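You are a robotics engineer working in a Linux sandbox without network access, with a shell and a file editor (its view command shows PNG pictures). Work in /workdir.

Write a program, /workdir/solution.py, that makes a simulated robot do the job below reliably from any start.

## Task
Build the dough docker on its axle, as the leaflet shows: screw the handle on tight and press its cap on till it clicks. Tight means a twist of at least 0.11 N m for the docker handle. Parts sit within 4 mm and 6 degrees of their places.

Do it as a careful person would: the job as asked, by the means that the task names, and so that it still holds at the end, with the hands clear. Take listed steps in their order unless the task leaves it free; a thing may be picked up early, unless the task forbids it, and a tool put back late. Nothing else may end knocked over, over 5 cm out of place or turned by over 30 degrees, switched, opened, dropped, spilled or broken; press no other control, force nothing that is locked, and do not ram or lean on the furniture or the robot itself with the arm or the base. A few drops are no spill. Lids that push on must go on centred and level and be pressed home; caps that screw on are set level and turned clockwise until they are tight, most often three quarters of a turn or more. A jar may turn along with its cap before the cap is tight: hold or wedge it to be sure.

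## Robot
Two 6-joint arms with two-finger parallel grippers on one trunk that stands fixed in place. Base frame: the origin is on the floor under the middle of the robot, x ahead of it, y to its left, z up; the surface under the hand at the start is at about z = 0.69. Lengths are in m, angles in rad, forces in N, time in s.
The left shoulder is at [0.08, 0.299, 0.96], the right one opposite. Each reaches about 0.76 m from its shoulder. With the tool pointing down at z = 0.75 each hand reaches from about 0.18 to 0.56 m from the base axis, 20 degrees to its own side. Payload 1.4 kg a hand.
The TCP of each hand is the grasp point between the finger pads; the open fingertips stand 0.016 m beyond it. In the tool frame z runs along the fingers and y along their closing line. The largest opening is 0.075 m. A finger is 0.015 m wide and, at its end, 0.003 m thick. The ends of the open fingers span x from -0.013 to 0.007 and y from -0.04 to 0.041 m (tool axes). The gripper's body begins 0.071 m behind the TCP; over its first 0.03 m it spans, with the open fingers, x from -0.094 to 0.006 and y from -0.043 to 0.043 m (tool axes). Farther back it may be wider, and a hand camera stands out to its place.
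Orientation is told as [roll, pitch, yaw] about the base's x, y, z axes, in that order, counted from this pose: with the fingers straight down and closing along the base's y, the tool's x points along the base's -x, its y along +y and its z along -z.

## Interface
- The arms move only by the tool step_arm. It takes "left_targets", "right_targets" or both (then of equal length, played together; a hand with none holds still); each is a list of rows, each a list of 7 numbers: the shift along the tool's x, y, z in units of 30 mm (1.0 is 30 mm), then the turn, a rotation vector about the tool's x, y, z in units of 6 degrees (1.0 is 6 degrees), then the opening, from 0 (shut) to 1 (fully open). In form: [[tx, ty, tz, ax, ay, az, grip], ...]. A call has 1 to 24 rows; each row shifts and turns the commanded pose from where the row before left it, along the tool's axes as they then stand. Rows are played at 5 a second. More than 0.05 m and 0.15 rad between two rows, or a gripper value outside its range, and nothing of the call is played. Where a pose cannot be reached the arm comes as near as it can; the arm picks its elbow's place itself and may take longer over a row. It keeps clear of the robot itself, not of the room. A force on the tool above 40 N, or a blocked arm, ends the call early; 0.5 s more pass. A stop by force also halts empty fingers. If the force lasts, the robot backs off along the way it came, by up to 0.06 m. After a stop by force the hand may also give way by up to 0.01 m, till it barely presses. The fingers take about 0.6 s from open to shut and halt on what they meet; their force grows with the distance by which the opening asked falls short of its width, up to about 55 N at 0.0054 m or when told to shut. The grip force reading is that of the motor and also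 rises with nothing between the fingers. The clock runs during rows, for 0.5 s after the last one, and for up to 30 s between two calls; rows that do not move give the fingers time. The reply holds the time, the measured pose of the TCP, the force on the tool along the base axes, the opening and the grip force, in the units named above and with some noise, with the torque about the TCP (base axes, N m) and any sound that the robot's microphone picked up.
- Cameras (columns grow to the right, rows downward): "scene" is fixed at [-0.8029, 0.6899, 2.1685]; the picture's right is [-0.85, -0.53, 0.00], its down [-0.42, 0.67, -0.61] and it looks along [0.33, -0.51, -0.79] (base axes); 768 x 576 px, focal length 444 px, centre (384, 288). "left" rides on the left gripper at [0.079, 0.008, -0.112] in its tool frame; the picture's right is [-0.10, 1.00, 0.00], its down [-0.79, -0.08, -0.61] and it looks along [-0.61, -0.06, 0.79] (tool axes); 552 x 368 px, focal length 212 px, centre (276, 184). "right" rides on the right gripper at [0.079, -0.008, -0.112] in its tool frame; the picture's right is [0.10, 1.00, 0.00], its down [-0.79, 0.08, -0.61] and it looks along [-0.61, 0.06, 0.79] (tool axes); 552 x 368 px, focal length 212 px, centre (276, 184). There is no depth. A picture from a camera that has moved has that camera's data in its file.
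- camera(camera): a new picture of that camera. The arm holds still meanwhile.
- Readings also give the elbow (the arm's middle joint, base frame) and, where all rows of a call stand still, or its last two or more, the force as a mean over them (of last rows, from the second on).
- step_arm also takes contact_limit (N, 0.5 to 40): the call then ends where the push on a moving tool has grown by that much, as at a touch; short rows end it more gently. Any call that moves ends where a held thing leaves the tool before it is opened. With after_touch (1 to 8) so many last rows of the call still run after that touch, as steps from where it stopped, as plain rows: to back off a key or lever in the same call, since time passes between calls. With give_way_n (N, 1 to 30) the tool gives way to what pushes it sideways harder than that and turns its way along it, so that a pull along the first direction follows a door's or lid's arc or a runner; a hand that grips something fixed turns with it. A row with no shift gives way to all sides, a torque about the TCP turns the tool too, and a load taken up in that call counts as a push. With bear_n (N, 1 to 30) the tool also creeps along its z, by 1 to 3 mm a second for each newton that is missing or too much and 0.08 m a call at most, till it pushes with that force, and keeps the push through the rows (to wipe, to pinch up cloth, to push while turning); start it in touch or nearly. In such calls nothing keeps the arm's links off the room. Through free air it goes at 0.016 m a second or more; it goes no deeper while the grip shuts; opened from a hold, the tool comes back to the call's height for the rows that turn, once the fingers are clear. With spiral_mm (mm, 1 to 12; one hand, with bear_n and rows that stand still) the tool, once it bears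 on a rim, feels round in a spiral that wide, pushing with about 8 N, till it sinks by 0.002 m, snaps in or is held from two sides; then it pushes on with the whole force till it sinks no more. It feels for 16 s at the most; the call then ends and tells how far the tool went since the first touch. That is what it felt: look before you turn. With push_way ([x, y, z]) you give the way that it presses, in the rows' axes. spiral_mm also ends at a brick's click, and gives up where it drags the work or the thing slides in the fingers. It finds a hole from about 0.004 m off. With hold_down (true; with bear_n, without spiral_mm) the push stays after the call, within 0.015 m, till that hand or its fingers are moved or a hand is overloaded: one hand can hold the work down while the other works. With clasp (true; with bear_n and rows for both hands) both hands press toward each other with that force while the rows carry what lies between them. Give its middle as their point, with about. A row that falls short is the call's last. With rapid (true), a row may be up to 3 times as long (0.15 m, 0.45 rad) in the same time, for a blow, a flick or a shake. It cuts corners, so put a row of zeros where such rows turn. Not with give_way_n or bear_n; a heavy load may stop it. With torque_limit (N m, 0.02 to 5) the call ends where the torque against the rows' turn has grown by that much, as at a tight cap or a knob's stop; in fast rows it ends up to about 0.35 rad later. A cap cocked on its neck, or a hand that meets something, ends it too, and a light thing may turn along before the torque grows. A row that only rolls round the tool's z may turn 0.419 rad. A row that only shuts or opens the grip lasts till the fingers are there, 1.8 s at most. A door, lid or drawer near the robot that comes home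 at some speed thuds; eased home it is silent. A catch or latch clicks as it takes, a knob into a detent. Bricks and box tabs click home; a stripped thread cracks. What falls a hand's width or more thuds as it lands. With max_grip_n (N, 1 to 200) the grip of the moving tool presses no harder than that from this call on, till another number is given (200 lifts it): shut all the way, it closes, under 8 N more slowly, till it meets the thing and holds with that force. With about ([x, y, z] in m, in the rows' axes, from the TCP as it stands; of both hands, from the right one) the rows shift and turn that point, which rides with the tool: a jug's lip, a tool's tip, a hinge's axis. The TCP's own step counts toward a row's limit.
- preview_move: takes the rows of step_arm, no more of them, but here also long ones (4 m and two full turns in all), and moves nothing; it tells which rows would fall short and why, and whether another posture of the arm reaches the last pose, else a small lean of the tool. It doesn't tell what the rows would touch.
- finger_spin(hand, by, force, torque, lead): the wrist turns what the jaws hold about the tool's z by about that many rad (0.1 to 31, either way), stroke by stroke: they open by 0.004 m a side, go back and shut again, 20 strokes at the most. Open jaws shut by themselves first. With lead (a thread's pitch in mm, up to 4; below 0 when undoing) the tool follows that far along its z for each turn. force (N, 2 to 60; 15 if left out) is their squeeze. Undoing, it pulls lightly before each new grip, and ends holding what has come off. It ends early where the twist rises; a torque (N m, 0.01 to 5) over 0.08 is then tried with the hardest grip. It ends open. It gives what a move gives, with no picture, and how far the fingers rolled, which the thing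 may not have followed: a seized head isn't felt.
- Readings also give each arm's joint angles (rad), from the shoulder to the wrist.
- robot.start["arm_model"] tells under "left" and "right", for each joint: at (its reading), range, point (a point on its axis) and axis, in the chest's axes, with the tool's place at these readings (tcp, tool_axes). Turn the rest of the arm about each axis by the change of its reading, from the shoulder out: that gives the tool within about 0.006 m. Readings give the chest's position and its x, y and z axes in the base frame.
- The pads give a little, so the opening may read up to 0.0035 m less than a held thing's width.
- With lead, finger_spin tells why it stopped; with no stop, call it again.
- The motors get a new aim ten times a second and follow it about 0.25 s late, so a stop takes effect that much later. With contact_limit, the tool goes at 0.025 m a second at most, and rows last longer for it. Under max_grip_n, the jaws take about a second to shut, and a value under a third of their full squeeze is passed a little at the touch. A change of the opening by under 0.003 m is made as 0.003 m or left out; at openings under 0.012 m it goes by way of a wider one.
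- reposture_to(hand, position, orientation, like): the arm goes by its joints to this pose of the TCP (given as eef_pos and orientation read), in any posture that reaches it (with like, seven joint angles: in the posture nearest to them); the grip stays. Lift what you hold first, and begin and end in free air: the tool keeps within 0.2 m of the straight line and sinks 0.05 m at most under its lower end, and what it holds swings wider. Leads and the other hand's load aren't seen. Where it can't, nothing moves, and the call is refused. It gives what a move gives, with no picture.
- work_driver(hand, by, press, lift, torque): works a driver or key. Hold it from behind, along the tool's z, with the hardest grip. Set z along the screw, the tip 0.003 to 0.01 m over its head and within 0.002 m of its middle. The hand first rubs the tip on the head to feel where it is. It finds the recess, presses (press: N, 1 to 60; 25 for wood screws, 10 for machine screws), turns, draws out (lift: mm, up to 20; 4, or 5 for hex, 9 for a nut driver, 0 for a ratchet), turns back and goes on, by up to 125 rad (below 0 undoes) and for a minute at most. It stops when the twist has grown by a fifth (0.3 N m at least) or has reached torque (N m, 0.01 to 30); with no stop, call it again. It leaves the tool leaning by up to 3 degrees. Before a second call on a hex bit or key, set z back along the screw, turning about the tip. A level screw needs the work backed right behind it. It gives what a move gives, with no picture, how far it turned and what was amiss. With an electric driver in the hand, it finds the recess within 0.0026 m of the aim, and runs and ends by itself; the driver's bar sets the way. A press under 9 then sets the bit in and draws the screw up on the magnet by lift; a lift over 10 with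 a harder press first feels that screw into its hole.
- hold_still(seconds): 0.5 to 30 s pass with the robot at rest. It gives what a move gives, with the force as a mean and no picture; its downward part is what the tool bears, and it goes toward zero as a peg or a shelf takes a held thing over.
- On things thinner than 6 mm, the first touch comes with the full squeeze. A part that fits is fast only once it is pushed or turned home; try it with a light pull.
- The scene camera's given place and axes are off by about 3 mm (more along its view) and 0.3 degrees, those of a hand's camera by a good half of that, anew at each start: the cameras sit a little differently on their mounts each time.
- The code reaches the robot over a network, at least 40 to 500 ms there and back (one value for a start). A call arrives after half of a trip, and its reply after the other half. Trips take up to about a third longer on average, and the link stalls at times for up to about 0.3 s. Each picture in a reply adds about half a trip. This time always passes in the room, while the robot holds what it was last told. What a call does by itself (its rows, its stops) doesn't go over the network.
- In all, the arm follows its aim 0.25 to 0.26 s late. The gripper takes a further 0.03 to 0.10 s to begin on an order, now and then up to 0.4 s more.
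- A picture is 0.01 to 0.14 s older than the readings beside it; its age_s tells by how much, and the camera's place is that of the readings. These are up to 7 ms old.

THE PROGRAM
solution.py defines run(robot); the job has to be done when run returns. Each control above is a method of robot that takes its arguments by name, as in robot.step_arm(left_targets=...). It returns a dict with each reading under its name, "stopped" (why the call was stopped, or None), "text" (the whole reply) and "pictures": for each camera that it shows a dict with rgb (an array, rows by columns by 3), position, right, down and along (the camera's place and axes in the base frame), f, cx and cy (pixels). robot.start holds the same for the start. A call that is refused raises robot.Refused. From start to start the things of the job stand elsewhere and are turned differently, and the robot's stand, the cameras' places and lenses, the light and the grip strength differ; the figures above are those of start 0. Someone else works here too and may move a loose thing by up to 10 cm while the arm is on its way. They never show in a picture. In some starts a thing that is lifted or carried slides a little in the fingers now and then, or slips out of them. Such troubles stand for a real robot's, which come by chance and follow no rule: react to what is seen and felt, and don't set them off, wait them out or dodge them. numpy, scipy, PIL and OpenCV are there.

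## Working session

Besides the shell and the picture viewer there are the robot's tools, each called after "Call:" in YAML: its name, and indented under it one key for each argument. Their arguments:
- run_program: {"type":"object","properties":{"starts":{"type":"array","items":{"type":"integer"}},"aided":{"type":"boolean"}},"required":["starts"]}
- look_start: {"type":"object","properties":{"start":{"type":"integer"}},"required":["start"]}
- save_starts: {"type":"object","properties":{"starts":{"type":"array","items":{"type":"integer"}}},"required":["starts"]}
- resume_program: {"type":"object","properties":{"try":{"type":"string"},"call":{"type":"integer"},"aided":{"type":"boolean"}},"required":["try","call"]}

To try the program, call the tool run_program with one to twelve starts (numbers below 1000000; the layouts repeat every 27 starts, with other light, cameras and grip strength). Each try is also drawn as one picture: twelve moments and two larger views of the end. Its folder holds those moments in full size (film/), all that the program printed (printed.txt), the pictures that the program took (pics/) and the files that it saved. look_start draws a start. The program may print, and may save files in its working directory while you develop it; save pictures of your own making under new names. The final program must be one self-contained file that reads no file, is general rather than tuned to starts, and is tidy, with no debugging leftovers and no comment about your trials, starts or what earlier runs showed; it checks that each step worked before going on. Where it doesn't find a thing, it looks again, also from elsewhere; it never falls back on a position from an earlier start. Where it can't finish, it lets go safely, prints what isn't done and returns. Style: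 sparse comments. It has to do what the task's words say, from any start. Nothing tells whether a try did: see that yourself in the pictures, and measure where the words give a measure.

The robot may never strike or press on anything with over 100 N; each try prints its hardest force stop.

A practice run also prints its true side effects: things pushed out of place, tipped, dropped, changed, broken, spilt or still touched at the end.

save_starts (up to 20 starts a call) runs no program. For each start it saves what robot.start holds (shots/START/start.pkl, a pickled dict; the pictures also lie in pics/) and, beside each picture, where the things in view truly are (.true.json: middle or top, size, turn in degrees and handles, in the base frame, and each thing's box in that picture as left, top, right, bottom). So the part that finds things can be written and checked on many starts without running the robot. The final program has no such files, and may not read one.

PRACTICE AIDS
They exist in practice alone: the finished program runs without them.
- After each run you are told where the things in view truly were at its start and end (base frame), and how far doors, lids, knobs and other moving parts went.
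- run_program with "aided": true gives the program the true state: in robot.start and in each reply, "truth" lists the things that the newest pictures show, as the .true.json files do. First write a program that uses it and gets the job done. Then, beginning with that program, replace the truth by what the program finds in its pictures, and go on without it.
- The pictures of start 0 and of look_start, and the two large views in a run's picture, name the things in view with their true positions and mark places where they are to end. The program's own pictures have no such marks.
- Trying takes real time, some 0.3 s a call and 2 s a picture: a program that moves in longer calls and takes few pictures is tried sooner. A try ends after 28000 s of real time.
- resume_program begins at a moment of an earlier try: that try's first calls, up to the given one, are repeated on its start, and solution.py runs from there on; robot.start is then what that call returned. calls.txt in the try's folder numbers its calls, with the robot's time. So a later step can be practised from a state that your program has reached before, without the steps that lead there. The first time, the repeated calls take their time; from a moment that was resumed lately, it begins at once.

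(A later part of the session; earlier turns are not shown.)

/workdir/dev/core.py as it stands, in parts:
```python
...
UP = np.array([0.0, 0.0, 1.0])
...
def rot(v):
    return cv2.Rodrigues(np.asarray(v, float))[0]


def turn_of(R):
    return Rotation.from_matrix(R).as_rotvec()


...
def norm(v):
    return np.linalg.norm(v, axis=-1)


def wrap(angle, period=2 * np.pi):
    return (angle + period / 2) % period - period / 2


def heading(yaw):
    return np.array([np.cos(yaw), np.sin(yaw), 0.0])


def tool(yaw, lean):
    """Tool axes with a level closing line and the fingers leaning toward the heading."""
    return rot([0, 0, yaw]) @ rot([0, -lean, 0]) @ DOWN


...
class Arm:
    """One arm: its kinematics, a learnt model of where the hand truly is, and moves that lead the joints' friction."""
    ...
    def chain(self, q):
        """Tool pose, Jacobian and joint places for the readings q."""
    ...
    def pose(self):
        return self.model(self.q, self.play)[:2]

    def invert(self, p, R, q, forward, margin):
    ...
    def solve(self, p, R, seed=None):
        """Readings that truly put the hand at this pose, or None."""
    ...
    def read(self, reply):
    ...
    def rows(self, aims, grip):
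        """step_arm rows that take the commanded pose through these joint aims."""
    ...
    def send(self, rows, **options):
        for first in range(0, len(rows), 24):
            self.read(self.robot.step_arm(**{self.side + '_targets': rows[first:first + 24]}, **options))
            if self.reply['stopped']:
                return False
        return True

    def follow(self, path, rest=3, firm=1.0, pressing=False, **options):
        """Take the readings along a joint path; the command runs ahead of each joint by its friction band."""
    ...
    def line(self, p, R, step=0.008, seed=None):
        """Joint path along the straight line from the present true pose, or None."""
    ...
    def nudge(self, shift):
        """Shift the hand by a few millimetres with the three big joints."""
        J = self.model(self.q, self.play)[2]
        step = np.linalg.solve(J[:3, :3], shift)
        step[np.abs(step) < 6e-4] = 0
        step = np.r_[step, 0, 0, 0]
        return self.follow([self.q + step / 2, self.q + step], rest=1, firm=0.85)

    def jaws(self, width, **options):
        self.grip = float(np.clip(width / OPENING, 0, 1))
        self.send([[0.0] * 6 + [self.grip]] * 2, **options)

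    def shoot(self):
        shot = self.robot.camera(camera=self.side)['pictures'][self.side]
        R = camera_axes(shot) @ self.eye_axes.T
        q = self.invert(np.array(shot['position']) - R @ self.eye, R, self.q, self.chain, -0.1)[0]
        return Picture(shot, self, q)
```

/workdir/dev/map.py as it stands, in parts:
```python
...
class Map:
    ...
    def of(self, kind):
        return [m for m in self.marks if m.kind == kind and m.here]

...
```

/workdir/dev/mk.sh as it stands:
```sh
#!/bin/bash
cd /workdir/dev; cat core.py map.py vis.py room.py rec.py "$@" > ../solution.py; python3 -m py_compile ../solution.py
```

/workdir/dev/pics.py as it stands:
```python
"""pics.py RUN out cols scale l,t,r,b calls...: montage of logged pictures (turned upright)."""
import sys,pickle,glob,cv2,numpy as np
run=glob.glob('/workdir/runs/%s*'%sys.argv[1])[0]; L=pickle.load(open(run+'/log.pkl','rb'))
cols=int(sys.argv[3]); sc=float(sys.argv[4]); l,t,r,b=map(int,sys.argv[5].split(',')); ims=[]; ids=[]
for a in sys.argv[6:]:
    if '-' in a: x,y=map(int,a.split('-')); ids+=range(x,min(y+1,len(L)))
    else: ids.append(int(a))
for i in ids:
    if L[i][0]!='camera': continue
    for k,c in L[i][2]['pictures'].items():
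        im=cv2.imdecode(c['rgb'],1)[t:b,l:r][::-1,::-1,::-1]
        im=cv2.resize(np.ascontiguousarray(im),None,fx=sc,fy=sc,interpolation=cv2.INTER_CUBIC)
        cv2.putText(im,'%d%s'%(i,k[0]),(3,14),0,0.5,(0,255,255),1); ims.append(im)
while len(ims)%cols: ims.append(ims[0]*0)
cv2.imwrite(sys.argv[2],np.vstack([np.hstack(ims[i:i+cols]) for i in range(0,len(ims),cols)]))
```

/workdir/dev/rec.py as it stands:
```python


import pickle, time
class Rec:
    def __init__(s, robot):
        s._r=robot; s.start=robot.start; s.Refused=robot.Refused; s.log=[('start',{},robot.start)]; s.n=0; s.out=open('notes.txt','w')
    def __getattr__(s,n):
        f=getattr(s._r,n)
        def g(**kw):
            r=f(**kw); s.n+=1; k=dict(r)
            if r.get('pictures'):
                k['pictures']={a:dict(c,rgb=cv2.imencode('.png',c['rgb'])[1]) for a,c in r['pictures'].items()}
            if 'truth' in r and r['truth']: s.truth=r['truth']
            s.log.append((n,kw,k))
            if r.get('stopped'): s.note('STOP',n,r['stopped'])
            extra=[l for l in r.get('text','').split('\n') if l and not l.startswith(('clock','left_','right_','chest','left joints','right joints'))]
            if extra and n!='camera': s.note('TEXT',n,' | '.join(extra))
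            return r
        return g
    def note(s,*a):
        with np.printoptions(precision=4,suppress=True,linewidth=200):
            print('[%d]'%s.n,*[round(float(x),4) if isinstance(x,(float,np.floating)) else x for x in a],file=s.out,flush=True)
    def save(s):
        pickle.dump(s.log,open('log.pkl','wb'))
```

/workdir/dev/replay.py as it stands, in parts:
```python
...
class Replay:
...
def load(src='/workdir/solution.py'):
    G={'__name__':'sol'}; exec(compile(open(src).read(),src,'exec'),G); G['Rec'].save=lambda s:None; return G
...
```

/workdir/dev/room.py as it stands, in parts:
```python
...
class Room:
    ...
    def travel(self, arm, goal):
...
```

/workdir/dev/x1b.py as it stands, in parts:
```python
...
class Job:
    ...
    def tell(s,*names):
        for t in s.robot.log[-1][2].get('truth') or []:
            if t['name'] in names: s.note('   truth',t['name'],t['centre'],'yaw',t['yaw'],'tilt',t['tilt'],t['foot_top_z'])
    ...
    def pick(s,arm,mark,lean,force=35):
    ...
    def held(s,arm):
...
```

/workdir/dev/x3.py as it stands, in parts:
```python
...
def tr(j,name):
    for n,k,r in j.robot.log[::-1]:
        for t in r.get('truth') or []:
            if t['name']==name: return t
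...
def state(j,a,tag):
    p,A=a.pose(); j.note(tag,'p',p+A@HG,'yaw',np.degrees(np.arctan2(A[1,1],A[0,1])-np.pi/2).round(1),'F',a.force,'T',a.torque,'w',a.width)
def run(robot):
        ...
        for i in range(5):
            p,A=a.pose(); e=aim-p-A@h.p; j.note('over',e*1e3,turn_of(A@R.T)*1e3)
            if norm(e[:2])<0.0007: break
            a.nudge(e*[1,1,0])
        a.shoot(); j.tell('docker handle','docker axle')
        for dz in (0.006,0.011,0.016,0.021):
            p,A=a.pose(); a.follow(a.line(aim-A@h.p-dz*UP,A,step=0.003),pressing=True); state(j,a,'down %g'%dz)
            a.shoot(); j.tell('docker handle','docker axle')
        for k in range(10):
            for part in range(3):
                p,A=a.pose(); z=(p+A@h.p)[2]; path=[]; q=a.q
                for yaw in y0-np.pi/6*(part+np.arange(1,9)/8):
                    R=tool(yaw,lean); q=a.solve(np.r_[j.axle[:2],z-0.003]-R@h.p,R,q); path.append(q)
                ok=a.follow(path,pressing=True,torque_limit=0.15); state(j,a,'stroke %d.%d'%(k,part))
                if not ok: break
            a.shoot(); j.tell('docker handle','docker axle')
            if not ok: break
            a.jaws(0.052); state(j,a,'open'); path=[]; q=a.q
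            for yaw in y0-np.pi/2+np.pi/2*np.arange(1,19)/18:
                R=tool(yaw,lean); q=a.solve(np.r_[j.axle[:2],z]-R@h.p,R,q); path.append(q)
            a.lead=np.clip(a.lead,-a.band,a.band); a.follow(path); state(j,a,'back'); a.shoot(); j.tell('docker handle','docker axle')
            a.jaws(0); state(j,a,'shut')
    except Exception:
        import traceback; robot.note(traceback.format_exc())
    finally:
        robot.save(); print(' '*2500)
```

```bash
cd /workdir; d=$(ls -d runs/* | tail -1); echo $d; sed -n '/at handle/,$p' $d/notes.txt | grep -v 'look' | cut -c1-190 | head -120
```

```text
runs/011_start27
[42] at handle [0.5576 4.7016 2.9721]
[43] shut 0.0252 [ 0.6746 -5.46    1.3465]
[45]    truth docker handle [0.479, -0.18, 0.771] yaw -89.0 tilt 1 [0.735, 0.806]
[45] think [ 0.4786 -0.1809  0.7709]
[48] set p [ 0.3159 -0.0662  0.7403] yaw 44.8 F [-1.7 -1.8  1.3] T [-0.05  0.   -0.02] w 0.0252
[51]    truth docker handle [0.313, -0.067, 0.737] yaw -45.0 tilt 0 [0.702, 0.772]
[60] at handle [ 2.0429 -2.725   5.1692]
[61] shut 0.0253 [1.646  0.2743 3.3165]
[63]    truth docker handle [0.309, -0.064, 0.769] yaw -45.0 tilt 1 [0.733, 0.804]
[63] think [ 0.311  -0.0624  0.7691]
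[67] over [0.3088 0.8606 0.3998] [ 2.1745  7.4831 -6.7364]
[68] over [ 0.3123 -0.0855  1.5032] [ 4.1236  8.0834 -4.5104]
[69]    truth docker handle [0.407, 0.139, 0.96] yaw 17.0 tilt 1 [0.924, 0.995]
[70] down 0.006 p [0.4124 0.1405 0.9588] yaw 16.9 F [0.7 0.2 0.2] T [ 0.03  0.01 -0.02] w 0.0253
[71]    truth docker handle [0.408, 0.139, 0.955] yaw 17.0 tilt 1 [0.919, 0.99]
[72] down 0.011 p [0.4137 0.1403 0.9566] yaw 17.0 F [-0.6  0.4  1.3] T [0.06 0.06 0.05] w 0.0253
[73]    truth docker handle [0.409, 0.138, 0.952] yaw 17.0 tilt 1 [0.917, 0.988]
[74] down 0.016 p [0.4123 0.1409 0.9515] yaw 16.8 F [ 1.8 -1.2  0.8] T [ 0.04  0.08 -0.01] w 0.0253
[75]    truth docker handle [0.408, 0.14, 0.947] yaw 17.0 tilt 0 [0.912, 0.982]
[76] down 0.021 p [0.4143 0.1408 0.9504] yaw 16.3 F [-0.7 -1.3  9.4] T [0.12 0.22 0.03] w 0.0253
[77]    truth docker handle [0.409, 0.139, 0.947] yaw 16.0 tilt 0 [0.912, 0.982]
[78] stroke 0.0 p [0.4117 0.1401 0.951 ] yaw -12.4 F [ 1.3 -1.3  4.2] T [0.06 0.14 0.05] w 0.0253
[79] stroke 0.1 p [0.4126 0.1374 0.9511] yaw -42.4 F [-2.   0.7 -0.3] T [0.01 0.04 0.05] w 0.0253
[80] stroke 0.2 p [0.4109 0.1352 0.9509] yaw -72.9 F [-2.8  1.6  0.1] T [-0.05  0.05  0.04] w 0.0253
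[81]    truth docker handle [0.407, 0.137, 0.947] yaw -73.0 tilt 1 [0.912, 0.982]
[82] open p [0.4108 0.1351 0.9492] yaw -73.0 F [-1.3  0.7 -0.2] T [0.01 0.03 0.  ] w 0.0524
[83] back p [0.4126 0.1416 0.951 ] yaw 16.9 F [-2.4  1.  -0.9] T [ 0.    0.02 -0.05] w 0.0524
[84]    truth docker handle [0.409, 0.14, 0.947] yaw -72.0 tilt 0 [0.912, 0.982]
[85] shut p [0.413  0.142  0.9513] yaw 17.2 F [-0.5  1.4 -0.5] T [ 0.08 -0.01 -0.02] w 0.0253
[86] stroke 1.0 p [0.4137 0.1397 0.9514] yaw -12.6 F [ 1.6 -0.8  2. ] T [-0.03  0.06  0.05] w 0.0253
[87] stroke 1.1 p [0.4134 0.1383 0.9514] yaw -42.4 F [-1.9  0.9  0.3] T [0.04 0.   0.05] w 0.0253
[88] stroke 1.2 p [0.4113 0.1362 0.9512] yaw -72.6 F [-2.5  0.7  0.5] T [0.01 0.02 0.1 ] w 0.0253
[89]    truth docker handle [0.408, 0.138, 0.947] yaw -162.0 tilt 1 [0.911, 0.982]
[90] open p [0.4114 0.1359 0.951 ] yaw -72.8 F [-1.2  0.8 -0.1] T [ 0.04 -0.05  0.04] w 0.0524
[91] back p [0.4136 0.1422 0.9502] yaw 17.2 F [-1.9  2.3 -1.2] T [-0.01  0.   -0.03] w 0.0524
[92]    truth docker handle [0.409, 0.14, 0.947] yaw -162.0 tilt 0 [0.912, 0.982]
[93] shut p [0.4134 0.1417 0.9509] yaw 17.3 F [-0.5  0.5 -0.4] T [ 0.02 -0.02 -0.02] w 0.0253
[94] stroke 2.0 p [0.4122 0.1396 0.9512] yaw -12.8 F [ 1.8 -0.5  3.2] T [0.05 0.14 0.05] w 0.0253
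[95] stroke 2.1 p [0.412  0.1385 0.951 ] yaw -42.3 F [-2.3  0.7  2. ] T [0.08 0.09 0.07] w 0.0253
[96] stroke 2.2 p [0.4107 0.137  0.9507] yaw -72.6 F [-1.3  0.9  1.9] T [0.08 0.13 0.02] w 0.0253
[97]    truth docker handle [0.407, 0.139, 0.946] yaw 108.0 tilt 0 [0.911, 0.981]
[98] open p [0.4102 0.1358 0.9483] yaw -73.0 F [-1.1 -0.2 -0.4] T [ 0.05 -0.01  0.01] w 0.0524
[99] back p [0.4124 0.1424 0.9484] yaw 17.1 F [-1.5  0.4 -0.1] T [-0.03  0.01 -0.07] w 0.0524
[100]    truth docker handle [0.409, 0.14, 0.946] yaw 108.0 tilt 0 [0.911, 0.981]
[101] shut p [0.413  0.1414 0.9494] yaw 17.2 F [-0.6  0.1  0.2] T [ 0.    0.   -0.02] w 0.0253
[102] stroke 3.0 p [0.4118 0.1401 0.9495] yaw -12.9 F [ 1.7 -0.9  1.1] T [0.07 0.12 0.07] w 0.0253
[103] stroke 3.1 p [0.4114 0.1385 0.9493] yaw -42.5 F [-2.2  0.9  1. ] T [0.02 0.09 0.06] w 0.0253
[104] stroke 3.2 p [0.4108 0.1379 0.9492] yaw -72.3 F [-2.5  0.7  2.9] T [0.12 0.11 0.07] w 0.0253
[105]    truth docker handle [0.408, 0.139, 0.946] yaw 18.0 tilt 0 [0.911, 0.981]
[106] open p [0.4101 0.1366 0.9423] yaw -72.7 F [-0.6 -0.3 -0.4] T [ 0.   -0.03  0.02] w 0.0524
[107] back p [0.4113 0.1421 0.949 ] yaw 17.3 F [-1.3  1.4 -0.6] T [-0.03 -0.01 -0.02] w 0.0524
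[108]    truth docker handle [0.409, 0.14, 0.946] yaw 19.0 tilt 0 [0.911, 0.981]
[109] shut p [0.4113 0.142  0.9491] yaw 17.2 F [-0.9  1.7  0.1] T [-0.02  0.    0.  ] w 0.0253
[110] stroke 4.0 p [0.4123 0.141  0.949 ] yaw -12.7 F [ 0.5 -1.3  1.7] T [0.03 0.08 0.07] w 0.0253
[111] stroke 4.1 p [0.4118 0.1386 0.9489] yaw -42.2 F [-2.6  1.3  0.3] T [-0.03  0.06  0.07] w 0.0253
[112] stroke 4.2 p [0.411  0.1377 0.9486] yaw -72.3 F [-2.2  1.3  1.4] T [0.03 0.02 0.06] w 0.0253
[113]    truth docker handle [0.408, 0.138, 0.946] yaw -71.0 tilt 1 [0.911, 0.981]
[114] open p [0.4107 0.1362 0.9457] yaw -73.1 F [-2.4  0.5 -0.7] T [ 0.02 -0.02  0.  ] w 0.0524
[115] back p [0.4138 0.1414 0.9499] yaw 17.3 F [-2.1  1.6 -0.6] T [-0.04 -0.01 -0.01] w 0.0524
[116]    truth docker handle [0.409, 0.14, 0.946] yaw -71.0 tilt 0 [0.911, 0.981]
[117] shut p [0.4137 0.1413 0.95  ] yaw 17.5 F [-1.3  1.1 -0.3] T [-0.01 -0.01 -0.03] w 0.0253
[118] stroke 5.0 p [0.4132 0.1401 0.9501] yaw -12.9 F [ 1.9 -1.4  1.4] T [0.05 0.09 0.05] w 0.0253
[119] stroke 5.1 p [0.4121 0.138  0.95  ] yaw -42.6 F [-2.4  1.5  0.6] T [0.03 0.11 0.05] w 0.0253
[120] stroke 5.2 p [0.4104 0.1366 0.9499] yaw -72.8 F [-1.6  1.1 -0.1] T [0.01 0.12 0.07] w 0.0253
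[121]    truth docker handle [0.407, 0.138, 0.945] yaw -161.0 tilt 1 [0.91, 0.981]
[122] open p [0.41   0.1364 0.9451] yaw -73.3 F [-1.2  0.2 -0.5] T [-0.01 -0.01  0.03] w 0.0524
[123] back p [0.4129 0.1421 0.9512] yaw 17.3 F [-2.1  1.7 -0.8] T [-0.04 -0.02 -0.04] w 0.0524
[124]    truth docker handle [0.409, 0.14, 0.945] yaw -161.0 tilt 0 [0.91, 0.98]
[125] shut p [0.4134 0.1422 0.952 ] yaw 17.6 F [-1.1  0.9 -0.5] T [ 0.    0.01 -0.02] w 0.0253
[126] stroke 6.0 p [0.413  0.14   0.9519] yaw -12.7 F [ 1.3 -0.9  2.3] T [0.08 0.13 0.08] w 0.0253
[127] stroke 6.1 p [0.4132 0.1382 0.9518] yaw -42.7 F [-2.6  0.3  0.3] T [0.06 0.04 0.04] w 0.0253
[128] stroke 6.2 p [0.4113 0.1367 0.9517] yaw -72.4 F [-1.6  0.9  1.8] T [0.04 0.05 0.02] w 0.0253
[129]    truth docker handle [0.408, 0.139, 0.945] yaw 108.0 tilt 0 [0.91, 0.98]
[130] open p [0.4107 0.136  0.9472] yaw -73.2 F [-1.   0.1 -0.3] T [ 0.02 -0.03 -0.02] w 0.0524
[131] back p [0.4127 0.1423 0.9531] yaw 17.6 F [-2.4  1.9 -1.2] T [-0.04  0.03  0.  ] w 0.0524
[132]    truth docker handle [0.409, 0.14, 0.945] yaw 108.0 tilt 0 [0.91, 0.98]
[133] shut p [0.4132 0.1426 0.9535] yaw 17.7 F [-1.2  0.1  0.2] T [-0.02 -0.02 -0.04] w 0.0253
[134] stroke 7.0 p [0.4133 0.1405 0.9536] yaw -12.6 F [ 0.5 -1.6  0.4] T [0.05 0.03 0.04] w 0.0253
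[135] stroke 7.1 p [0.4132 0.1383 0.9534] yaw -42.5 F [-1.3  1.4  0.6] T [0.02 0.04 0.05] w 0.0253
[136] stroke 7.2 p [0.4115 0.1368 0.9531] yaw -72.5 F [-2.6  1.   0. ] T [-0.01 -0.02  0.06] w 0.0253
[137]    truth docker handle [0.408, 0.138, 0.945] yaw 18.0 tilt 0 [0.91, 0.98]
[138] open p [0.4113 0.1361 0.9502] yaw -73.0 F [-1.6  0.3 -0.6] T [ 0.   -0.01  0.03] w 0.0524
[139] back p [0.4131 0.1413 0.9546] yaw 17.5 F [-1.5  1.7 -1. ] T [-0.02  0.02 -0.05] w 0.0524
[140]    truth docker handle [0.409, 0.14, 0.945] yaw 18.0 tilt 0 [0.91, 0.98]
[141] shut p [0.413  0.142  0.9549] yaw 17.5 F [-1.1  0.4  0.5] T [ 0.02  0.05 -0.02] w 0.0253
[142] stroke 8.0 p [0.4122 0.1407 0.9548] yaw -12.6 F [ 1.3 -0.3 -0.3] T [ 0.04 -0.01  0.05] w 0.0253
[143] stroke 8.1 p [0.4125 0.1386 0.9545] yaw -42.6 F [-2.3  0.1 -0.4] T [0.08 0.01 0.05] w 0.0253
[144] stroke 8.2 p [0.4113 0.1372 0.9545] yaw -72.7 F [-2.4  1.2  0.3] T [0.01 0.02 0.05] w 0.0253
[145]    truth docker handle [0.408, 0.139, 0.944] yaw -72.0 tilt 0 [0.909, 0.98]
[146] open p [0.4108 0.1363 0.9525] yaw -72.9 F [-2.1  0.1  0.2] T [-0.01 -0.04  0.01] w 0.0524
[147] back p [0.4127 0.1423 0.9548] yaw 17.3 F [-1.8  1.7 -0.4] T [-0.02 -0.01 -0.02] w 0.0524
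[148]    truth docker handle [0.409, 0.14, 0.944] yaw -72.0 tilt 0 [0.909, 0.979]
[149] shut p [0.4126 0.142  0.955 ] yaw 17.4 F [-1.1  1.7  1. ] T [-0.04 -0.02 -0.05] w 0.0253
[150] stroke 9.0 p [0.412  0.1406 0.9552] yaw -12.8 F [ 2.7 -0.4  0.3] T [0.04 0.04 0.05] w 0.0253
[151] stroke 9.1 p [0.4121 0.1386 0.9549] yaw -42.7 F [-2.3 -0.2 -0.5] T [0.03 0.06 0.07] w 0.0253
[152] stroke 9.2 p [0.4115 0.1375 0.9549] yaw -72.6 F [-2.4  1.5 -0.7] T [ 0.04 -0.01  0.03] w 0.0253
[153]    truth docker handle [0.408, 0.139, 0.944] yaw -162.0 tilt 0 [0.909, 0.979]
[154] open p [0.4106 0.1353 0.9546] yaw -72.8 F [-1.1  0.  -0.3] T [-0.02 -0.07  0.01] w 0.0524
[155] back p [0.413  0.1425 0.9556] yaw 17.2 F [-1.2  1.5 -0.6] T [-0.02 -0.01 -0.01] w 0.0524
[156]    truth docker handle [0.409, 0.14, 0.944] yaw -162.0 tilt 0 [0.909, 0.979]
[157] shut p [0.4125 0.1425 0.9553] yaw 17.2 F [-1.3  1.3  0. ] T [-0.01 -0.01 -0.02] w 0.0253
```

```bash
cd /workdir; python3 - <<'E'
s=open('dev/x3.py').read()
a=s.index("        for k in range(10):"); b=s.index("    except Exception")
s=s[:a]+'''        p,A=a.pose(); z0=(p+A@h.p)[2]
        def arc(y1,y2,z,n):
            path=[]; q=a.q
            for yaw in y1+(y2-y1)*np.arange(1,n+1)/n:
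                R=tool(yaw,lean); q=a.solve(np.r_[j.axle[:2],z]-R@h.p,R,q); path.append(q)
            return path
        def yawnow():
            A=a.pose()[1]; return wrap(np.arctan2(A[1,1],A[0,1])-np.pi/2)
        for k in range(34):
            z=z0-k*0.0003
            ok=a.follow(arc(y0,y0-np.pi/2,z-0.001,19),pressing=True,torque_limit=0.1); state(j,a,'stroke %d'%k)
            if not ok or k%4==0: a.shoot(); j.tell('docker handle','docker axle')
            if not ok: break
            a.jaws(0.052); a.lead=np.clip(a.lead,-a.band,a.band); a.follow(arc(y0-np.pi/2,y0,z,18)); a.jaws(0)
        def twist(n):
            R=a.pose()[1]
            for i in range(n):
                y=yawnow(); p,A=a.pose(); q=a.q; c=p+A@h.p; path=[]
                for d in (0.01,0.02):
                    Z=rot([0,0,-d]); q=a.solve(c+Z@(p-c),Z@A,q); path.append(q)
                a.send(a.rows([k+a.lead for k in path]+[path[-1]+a.lead]*2,0.0)); a.lead=path[-1]+a.lead-a.q
                state(j,a,'twist %d'%i); j.note('     lead',a.lead*1e3)
                if i%3==2: a.shoot(); j.tell('docker handle','docker axle')
        twist(6)
        a.jaws(0.052); a.held=None; a.lead=np.clip(a.lead,-a.band,a.band); state(j,a,'open'); p,A=a.pose(); ye=yawnow()
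        a.follow(a.line(p-0.04*heading(ye)+0.03*UP,A)); a.shoot(); j.tell('docker handle','docker axle')
        t=tr(j,'docker handle'); top=np.r_[t['centre'][:2],t['foot_top_z'][1]]; hy=np.radians(t['yaw'])
        j.room.posts['axle']=(j.axle,0.03,top[2]); m=j.map.of('cap')[0]; m.p[2]=0.7095; m.prior[2]=0.7095
        j.pick(a,m,0.4); c=a.held
        R=tool(-np.pi/4,0.45); aim=top+0.012*UP
        up=c.up[:,2]; R=tool(-np.pi/4,np.arctan2(-up[0],-up[2]))
        j.room.travel(a,a.solve(aim-R@c.p+0.015*UP,R)); a.follow(a.line(aim-R@c.p,R)); j.held(a)
        for i in range(5):
            p,A=a.pose(); e=aim-p-A@c.p; j.note('over',e*1e3,turn_of(A@R.T)*1e3)
            if norm(e[:2])<0.0007: break
            a.nudge(e*[1,1,0])
        for dz in (0.006,0.01,0.014,0.018,0.024,0.03,0.04):
            p,A=a.pose(); a.follow(a.line(aim-A@c.p-dz*UP,A,step=0.003),pressing=True); state(j,a,'cap down %g'%dz)
            a.shoot(); j.tell('handle cap','docker handle')
        a.follow(a.line(*a.pose()),pressing=True)
        a.jaws(0.05); a.held=None; a.lead=np.clip(a.lead,-a.band,a.band); p,A=a.pose(); a.follow(a.line(p+0.03*UP,A)); a.shoot(); j.tell('handle cap','docker handle')
        a.jaws(0); R=tool(-np.pi/4,0.4); TIP=np.array([0.003,0,0.017]); ct=np.r_[top[:2],tr(j,'handle cap')['foot_top_z'][1]]
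        a.follow(a.line(ct+0.004*UP-R@TIP,R)); a.shoot()
        for f in (5,10,15,20,25,30):
            A=a.pose()[1]; a.send([[0.0]*7]*8,bear_n=f,push_way=[float(x) for x in -UP@A]); state(j,a,'bear %d'%f); a.shoot(); j.tell('handle cap','docker handle')
        a.lead=np.zeros(6); p,A=a.pose(); a.follow(a.line(p+0.03*UP,A)); a.jaws(0.052); a.shoot(); j.tell('handle cap','docker handle')
        y=y0+wrap(hy-y0+np.pi/4,np.pi/2)-np.pi/4; R=tool(y,lean); cen=top-0.04*UP
        a.follow(a.line(cen-R@h.p-0.03*heading(y)+0.05*UP,R)); a.follow(a.line(cen-R@h.p,R)); a.jaws(0,max_grip_n=200); twist(36)
'''+s[b:]
open('dev/x3.py','w').write(s)
E
dev/mk.sh x1b.py x3.py
```

```text
(no output)
```

Call:
run_program:
  starts: [27]
  aided: true

```text
start 27: the program ran to its end; ended at 274 s after 134 calls; force stops 0; side effects: none; picture: runs/012_start27/film.png
truly, at the start (base frame, m): end flange middle [0.304, 0.175, 0.706], turned -90.0 degrees; pin wheel middle [0.328, 0.259, 0.706], turned 154.0 degrees; spacer ring middle [0.519, 0.03, 0.706], turned -56.0 degrees; pin wheel middle [0.384, 0.538, 0.706], turned -97.0 degrees; spacer ring middle [0.509, -0.04, 0.706], turned -22.0 degrees; pin wheel middle [0.508, 0.52, 0.706], turned 39.0 degrees; spacer ring middle [0.524, -0.11, 0.706], turned 12.0 degrees; pin wheel middle [0.597, 0.481, 0.706], turned 92.0 degrees; spacer ring middle [0.471, 0.04, 0.706], turned 120.0 degrees; pin wheel middle [0.434, 0.365, 0.706], turned 63.0 degrees; spacer ring middle [0.429, -0.05, 0.706], turned 80.0 degrees; pin wheel middle [0.31, 0.457, 0.706], turned -11.0 degrees; spacer ring middle [0.444, -0.12, 0.706], turned 114.0 degrees; pin wheel middle [0.288, 0.346, 0.706], turned -82.0 degrees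; end flange middle [0.304, 0.095, 0.706], turned 148.0 degrees; docker handle middle [0.484, -0.185, 0.737], turned -90.0 degrees
truly, at the end (base frame, m): end flange middle [0.304, 0.175, 0.706], turned -90.0 degrees; pin wheel middle [0.328, 0.259, 0.706], turned 154.0 degrees; spacer ring middle [0.519, 0.03, 0.706], turned -56.0 degrees; pin wheel middle [0.384, 0.538, 0.706], turned -97.0 degrees; spacer ring middle [0.509, -0.04, 0.706], turned -22.0 degrees; pin wheel middle [0.508, 0.52, 0.706], turned 39.0 degrees; spacer ring middle [0.524, -0.11, 0.706], turned 12.0 degrees; pin wheel middle [0.597, 0.481, 0.706], turned 92.0 degrees; spacer ring middle [0.471, 0.04, 0.706], turned 120.0 degrees; pin wheel middle [0.434, 0.365, 0.706], turned 63.0 degrees; spacer ring middle [0.429, -0.05, 0.706], turned 80.0 degrees; pin wheel middle [0.31, 0.457, 0.706], turned -11.0 degrees; spacer ring middle [0.444, -0.12, 0.706], turned 114.0 degrees; pin wheel middle [0.288, 0.346, 0.706], turned -82.0 degrees; end flange middle [0.304, 0.095, 0.706], turned 148.0 degrees; docker handle middle [0.409, 0.14, 0.947], turned -174.0 degrees
```

```bash
cd /workdir; d=$(ls -d runs/* | tail -1); echo $d; sed -n '/stroke 10/,$p' $d/notes.txt | grep -v 'look\|held [35]' | cut -c1-170 | head -170
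```

```text
runs/012_start27
```

```bash
cd /workdir; d=$(ls -d runs/* | tail -1); sed -n '/stroke 0/,$p' $d/notes.txt | grep -v 'look\|held [35]' | cut -c1-190 | head -120;  python3 dev/pics.py 012 /tmp/v105.png 6 1.25 170,40,390,230 55-134
```

```text
[79] stroke 0 p [0.4108 0.1358 0.9491] yaw -72.7 F [-2.4  0.  -2.5] T [-0.04  0.01  0.03] w 0.0253
[80]    truth docker handle [0.407, 0.138, 0.947] yaw -73.0 tilt 1 [0.912, 0.982]
[84] stroke 1 p [0.412  0.1359 0.9502] yaw -72.6 F [-1.6  1.5  0.7] T [-0.02 -0.06  0.09] w 0.0253
[88] STOP step_arm stopped in row 4 (left hand): the torque grew by the amount asked; the commanded pose is now the measured one
[88] TEXT step_arm stopped in row 4 (left hand): the torque grew by the amount asked; the commanded pose is now the measured one
[88] stroke 2 p [0.4119 0.1403 0.9511] yaw 7.8 F [0.4 0.8 2.5] T [ 0.1   0.14 -0.02] w 0.0253
[89]    truth docker handle [0.406, 0.14, 0.947] yaw -172.0 tilt 1 [0.911, 0.982]
[90] twist 0 p [0.4117 0.1404 0.9511] yaw 7.9 F [0.2 0.8 0.6] T [ 0.04  0.05 -0.06] w 0.0253
[90]      lead [ -2.9426   9.8018  -6.0385   1.7079 -14.0818 -32.4015]
[91] twist 1 p [0.4117 0.1404 0.9511] yaw 7.8 F [0.8 0.2 1.2] T [0.   0.02 0.06] w 0.0253
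[91]      lead [ -1.6962   8.2972  -3.5104  -2.9725 -19.6688 -52.1008]
[92] twist 2 p [0.4117 0.1402 0.9511] yaw 7.3 F [ 0.4 -0.3 -0.3] T [-0.02  0.    0.09] w 0.0253
[92]      lead [ -1.6538   5.2323   1.2302  -9.0289 -22.1731 -60.3433]
[93]    truth docker handle [0.406, 0.14, 0.947] yaw -173.0 tilt 1 [0.911, 0.982]
[94] twist 3 p [0.4117 0.1399 0.9511] yaw 6.4 F [ 0.5 -0.5 -0.6] T [-0.06 -0.02  0.05] w 0.0253
[94]      lead [ -1.6066   4.2272   2.9032 -10.8744 -22.5287 -63.7087]
[95] twist 4 p [0.4119 0.1394 0.9511] yaw 5.0 F [ 0.8  0.5 -1.6] T [-0.03 -0.04  0.04] w 0.0253
[95]      lead [ -0.2769   1.1437   7.3905 -13.8921 -20.1093 -56.5808]
[96] twist 5 p [0.4122 0.1393 0.9512] yaw 4.4 F [ 1.  -0.8  0.1] T [-0.06  0.02  0.07] w 0.0253
[96]      lead [ -1.6913   0.2018   9.1098 -15.3648 -24.083  -65.0962]
[97]    truth docker handle [0.407, 0.139, 0.947] yaw -176.0 tilt 1 [0.911, 0.982]
[98] open p [0.4122 0.1396 0.9512] yaw 3.8 F [ 1.1 -0.5  1. ] T [0.   0.01 0.01] w 0.0524
[100]    truth docker handle [0.409, 0.14, 0.947] yaw -175.0 tilt 0 [0.912, 0.982]
[100] pick cap [0.3429 0.0262 0.7095] yaw -1.3687 score 0.0267
[105] hover err [-1.1066  0.0182 -0.6438] [ 3.6531  7.0918 -3.4697]
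[106] down err [-0.5161  0.8912 -1.4051] [ 6.8524  2.8561 -1.195 ] [0.4 0.2 6.2]
[108] shut 0.0245 31.8 [-1.26    0.8979 -1.4093] [-0.6  0.1  6.5]
[110] held 2 q 0.3557 d [ 1.4672 -0.6808 -0.6046] p [0.3422 0.0254 0.7602] up [-0.006   0.0006  1.    ] spin 0.0
[114] held 2 q 0.5412 d [ 1.794   1.2505 -0.7522] p [0.4075 0.1402 0.9959] up [-0.0054  0.0016  1.    ] spin 0.0
[114] over [ 1.0233 -0.9298 -1.1409] [-4.6947 -1.6125 -5.8854]
[115] over [-0.5744 -0.317  -1.3672] [-6.3782 -5.9027 -4.1404]
[116] cap down 0.006 p [0.4087 0.1395 1.0004] yaw -45.3 F [ 1.9 -0.5  0.8] T [0.02 0.04 0.01] w 0.0245
[117]    truth docker handle [0.41, 0.14, 0.947] yaw -175.0 tilt 0 [0.912, 0.982]
[118] cap down 0.01 p [0.4131 0.1378 0.9998] yaw -45.3 F [-0.3 -0.2  4.3] T [ 0.02 -0.01 -0.01] w 0.0245
[119]    truth docker handle [0.414, 0.138, 0.947] yaw -174.0 tilt 1 [0.911, 0.982]
[120] cap down 0.014 p [0.4128 0.1378 1.    ] yaw -45.3 F [ 1.4 -0.7  4. ] T [ 0.01 -0.02 -0.01] w 0.0245
[121]    truth docker handle [0.414, 0.138, 0.947] yaw -174.0 tilt 1 [0.911, 0.982]
[122] cap down 0.018 p [0.4094 0.1398 0.9943] yaw -45.2 F [ 0.6 -0.1  1.2] T [-0.01 -0.01  0.  ] w 0.0245
[123]    truth docker handle [0.409, 0.137, 0.947] yaw -174.0 tilt 1 [0.911, 0.982]
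[124] cap down 0.024 p [0.4125 0.1385 0.994 ] yaw -45.1 F [ 2.1 -0.3  4.3] T [ 0.03  0.01 -0.03] w 0.0245
[125]    truth docker handle [0.413, 0.136, 0.947] yaw -174.0 tilt 1 [0.911, 0.982]
[126] cap down 0.03 p [0.4142 0.1378 0.9934] yaw -44.9 F [ 0.9 -0.3  6. ] T [-0.01  0.01 -0.06] w 0.0245
[127]    truth docker handle [0.414, 0.135, 0.947] yaw -174.0 tilt 2 [0.911, 0.982]
[128] cap down 0.04 p [0.4143 0.1376 0.9927] yaw -44.6 F [-1.9  0.9 10.5] T [ 0.02  0.05 -0.03] w 0.0245
[129]    truth docker handle [0.415, 0.134, 0.947] yaw -174.0 tilt 2 [0.911, 0.982]
[133]    truth docker handle [0.409, 0.14, 0.947] yaw -174.0 tilt 0 [0.912, 0.982]
[134] Traceback (most recent call last):
  File "solution.py", line 913, in run
    a.jaws(0); R=tool(-np.pi/4,0.4); TIP=np.array([0.003,0,0.017]); ct=np.r_[top[:2],tr(j,'handle cap')['foot_top_z'][1]]
                                                                                     ~~~~~~~~~~~~~~~~~~^^^^^^^^^^^^^^
TypeError: 'NoneType' object is not subscriptable
```

View /tmp/v105.png

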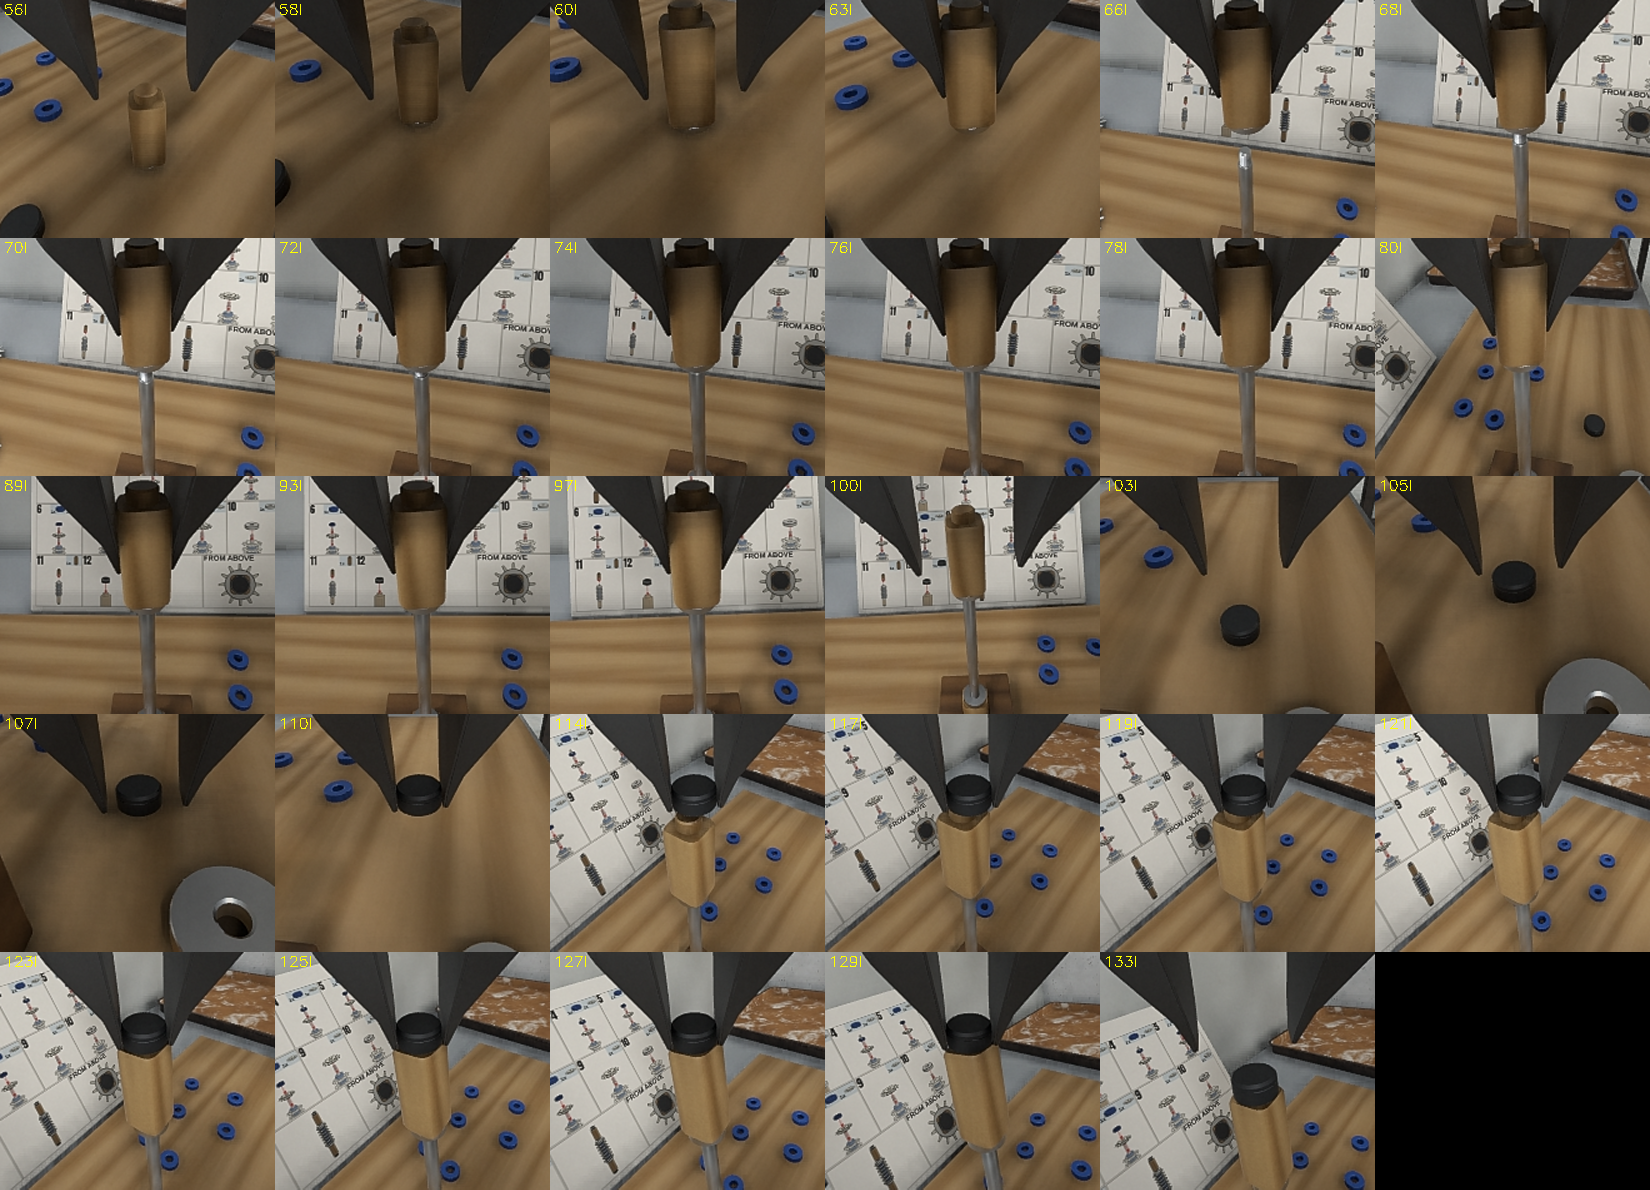

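```bash
cd /workdir; cat > /tmp/t5.py <<'E'
import pickle,re,sys,glob,json
sys.path.insert(0,'/workdir/dev'); from replay import *
G=load(); globals().update({k:v for k,v in G.items() if k[0]!='_'})
np.set_printoptions(precision=2,suppress=True,linewidth=200)
for run in ('011_start27','010_start27','008_start0'):
  rb=Replay('/workdir/runs/'+run); 
  for side in ('left','right'):
    a=Arm(rb,side); p,R=a.chain(a.q)[:2]; X=[];Y=[];D=[]
    for n,kw,r in rb.L[1:]:
        if n!='step_arm' or side+'_targets' not in kw: continue
        if r['stopped'] or 'out of reach' in r['text']: break
        for row in kw[side+'_targets']:
            p=p+R@np.array(row[:3])*0.03; R=R@rot(np.array(row[3:6])*np.radians(6))
        q0=a.q; a.read(r); qc=a.invert(p,R,a.q,a.chain,-0.1)[0]; J=a.chain(a.q)[2]
        X.append(qc-a.q); Y.append(J.T@np.r_[a.force,a.torque]); D.append(a.q-q0)
    X=np.array(X);Y=np.array(Y);D=np.array(D)
    if len(X)<12: continue
    print(run,side,len(X))
    for j in range(6):
        A=np.c_[X[:,j],np.ones(len(X))]; c=np.linalg.lstsq(A,Y[:,j],rcond=None)[0]
        pos=X[D[:,j]>0.02,j]*1e3; neg=X[D[:,j]<-0.02,j]*1e3
        print('  j',j,'kp %.1f off %.3f res %.3f'%(-c[0],c[1],(A@c-Y[:,j]).std()),'lead+ %.1f (%.1f) lead- %.1f (%.1f)'%(np.median(pos),pos.std(),np.median(neg),neg.std()))
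E
python3 /tmp/t5.py
```

```text
011_start27 left 84
  j 0 kp 15.4 off -0.050 res 0.214 lead+ 3.3 (1.8) lead- -5.7 (1.7)
  j 1 kp -3.7 off -0.166 res 0.474 lead+ 21.3 (7.7) lead- -9.6 (19.5)
  j 2 kp 32.2 off -0.217 res 0.333 lead+ 7.5 (17.8) lead- -22.4 (4.6)
  j 3 kp -12.0 off 0.180 res 0.344 lead+ 15.9 (3.2) lead- -16.9 (17.3)
  j 4 kp -0.3 off 0.007 res 0.093 lead+ 10.9 (2.1) lead- -25.1 (5.4)
  j 5 kp 4.7 off -0.014 res 0.044 lead+ 13.3 (2.4) lead- -20.1 (3.4)
011_start27 right 22
  j 0 kp 10.1 off 0.024 res 0.168 lead+ 7.7 (2.7) lead- -11.0 (1.3)
  j 1 kp 2.7 off 0.038 res 0.320 lead+ 14.7 (3.4) lead- -21.2 (7.1)
  j 2 kp 32.5 off -0.131 res 0.272 lead+ 12.2 (5.2) lead- -19.0 (1.8)
  j 3 kp 13.9 off 0.021 res 0.320 lead+ 14.1 (3.7) lead- -16.8 (4.1)
  j 4 kp -4.1 off -0.006 res 0.079 lead+ 11.8 (7.5) lead- -11.7 (2.7)
  j 5 kp 1.6 off -0.011 res 0.040 lead+ 13.7 (3.6) lead- -14.3 (0.9)
010_start27 left 88
  j 0 kp 9.7 off 0.002 res 0.199 lead+ 4.4 (3.1) lead- -4.5 (2.6)
  j 1 kp 16.1 off -0.081 res 0.737 lead+ 23.4 (6.6) lead- -21.0 (13.0)
  j 2 kp 32.8 off -0.109 res 0.356 lead+ 10.2 (8.6) lead- -22.0 (9.0)
  j 3 kp 10.6 off -0.055 res 0.360 lead+ 15.3 (14.7) lead- -19.7 (8.9)
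  j 4 kp 1.0 off -0.017 res 0.105 lead+ 11.3 (4.2) lead- -14.3 (12.5)
  j 5 kp 1.8 off -0.001 res 0.041 lead+ 15.1 (4.7) lead- -15.2 (9.9)
008_start0 left 12
  j 0 kp 10.6 off 0.010 res 0.127 lead+ 6.6 (1.8) lead- -4.3 (3.7)
  j 1 kp -8.1 off -0.028 res 0.163 lead+ 17.7 (7.5) lead- -16.2 (2.6)
  j 2 kp 34.8 off -0.039 res 0.196 lead+ 12.0 (4.3) lead- -23.9 (4.9)
  j 3 kp 14.2 off 0.007 res 0.363 lead+ 16.4 (1.7) lead- -15.8 (3.7)
  j 4 kp 3.3 off 0.013 res 0.084 lead+ 15.2 (3.0) lead- -13.2 (1.9)
  j 5 kp 1.6 off -0.021 res 0.043 lead+ 15.6 (2.7) lead- -14.2 (0.4)
008_start0 right 13
  j 0 kp 15.5 off -0.026 res 0.067 lead+ 6.9 (1.7) lead- -10.8 (2.1)
  j 1 kp -10.0 off 0.123 res 0.148 lead+ 12.3 (3.7) lead- -14.7 (5.4)
  j 2 kp 36.0 off 0.030 res 0.198 lead+ 12.2 (1.5) lead- -17.4 (3.9)
  j 3 kp 18.6 off -0.099 res 0.288 lead+ 13.6 (2.7) lead- -16.3 (4.1)
  j 4 kp 1.6 off -0.018 res 0.081 lead+ 10.3 (3.0) lead- -12.1 (1.4)
  j 5 kp 2.4 off -0.017 res 0.028 lead+ 12.0 (2.5) lead- -15.3 (2.2)
```

```bash
cd /workdir; sed -i "s/torque_limit=0.1)/torque_limit=0.18)/; s/tr(j,'handle cap')\['foot_top_z'\]\[1\]\]/top[2]+0.006]/; s/for dz in (0.006,0.01,0.014,0.018,0.024,0.03,0.04)/for dz in (0.006,0.01,0.014,0.018)/; s/twist(6)/twist(3)/" dev/x3.py; dev/mk.sh x1b.py x3.py
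```

```text
(no output)
```

Call:
run_program:
  starts: [27]
  aided: true

```text
start 27: the program ran to its end; ended at 579 s after 252 calls; force stops 1, the hardest at 43 N; side effects: dd cap is still touched; picture: runs/013_start27/film.png
truly, at the start (base frame, m): end flange middle [0.304, 0.175, 0.706], turned -90.0 degrees; pin wheel middle [0.328, 0.259, 0.706], turned 154.0 degrees; spacer ring middle [0.519, 0.03, 0.706], turned -56.0 degrees; pin wheel middle [0.384, 0.538, 0.706], turned -97.0 degrees; spacer ring middle [0.509, -0.04, 0.706], turned -22.0 degrees; pin wheel middle [0.508, 0.52, 0.706], turned 39.0 degrees; spacer ring middle [0.524, -0.11, 0.706], turned 12.0 degrees; pin wheel middle [0.597, 0.481, 0.706], turned 92.0 degrees; spacer ring middle [0.471, 0.04, 0.706], turned 120.0 degrees; pin wheel middle [0.434, 0.365, 0.706], turned 63.0 degrees; spacer ring middle [0.429, -0.05, 0.706], turned 80.0 degrees; pin wheel middle [0.31, 0.457, 0.706], turned -11.0 degrees; spacer ring middle [0.444, -0.12, 0.706], turned 114.0 degrees; pin wheel middle [0.288, 0.346, 0.706], turned -82.0 degrees; end flange middle [0.304, 0.095, 0.706], turned 148.0 degrees; docker handle middle [0.484, -0.185, 0.737], turned -90.0 degrees
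truly, at the end (base frame, m): end flange middle [0.304, 0.175, 0.706], turned -90.0 degrees; pin wheel middle [0.328, 0.259, 0.706], turned 154.0 degrees; spacer ring middle [0.519, 0.03, 0.706], turned -56.0 degrees; pin wheel middle [0.384, 0.538, 0.706], turned -97.0 degrees; spacer ring middle [0.509, -0.04, 0.706], turned -22.0 degrees; pin wheel middle [0.508, 0.52, 0.706], turned 39.0 degrees; spacer ring middle [0.524, -0.11, 0.706], turned 12.0 degrees; pin wheel middle [0.597, 0.48, 0.706], turned 92.0 degrees; spacer ring middle [0.471, 0.04, 0.706], turned 120.0 degrees; pin wheel middle [0.434, 0.365, 0.706], turned 63.0 degrees; spacer ring middle [0.429, -0.05, 0.706], turned 80.0 degrees; pin wheel middle [0.31, 0.457, 0.706], turned -11.0 degrees; spacer ring middle [0.444, -0.12, 0.706], turned 114.0 degrees; pin wheel middle [0.288, 0.346, 0.706], turned -82.0 degrees; end flange middle [0.304, 0.095, 0.706], turned 148.0 degrees; docker handle middle [0.412, 0.134, 0.942], turned 18.0 degrees
```

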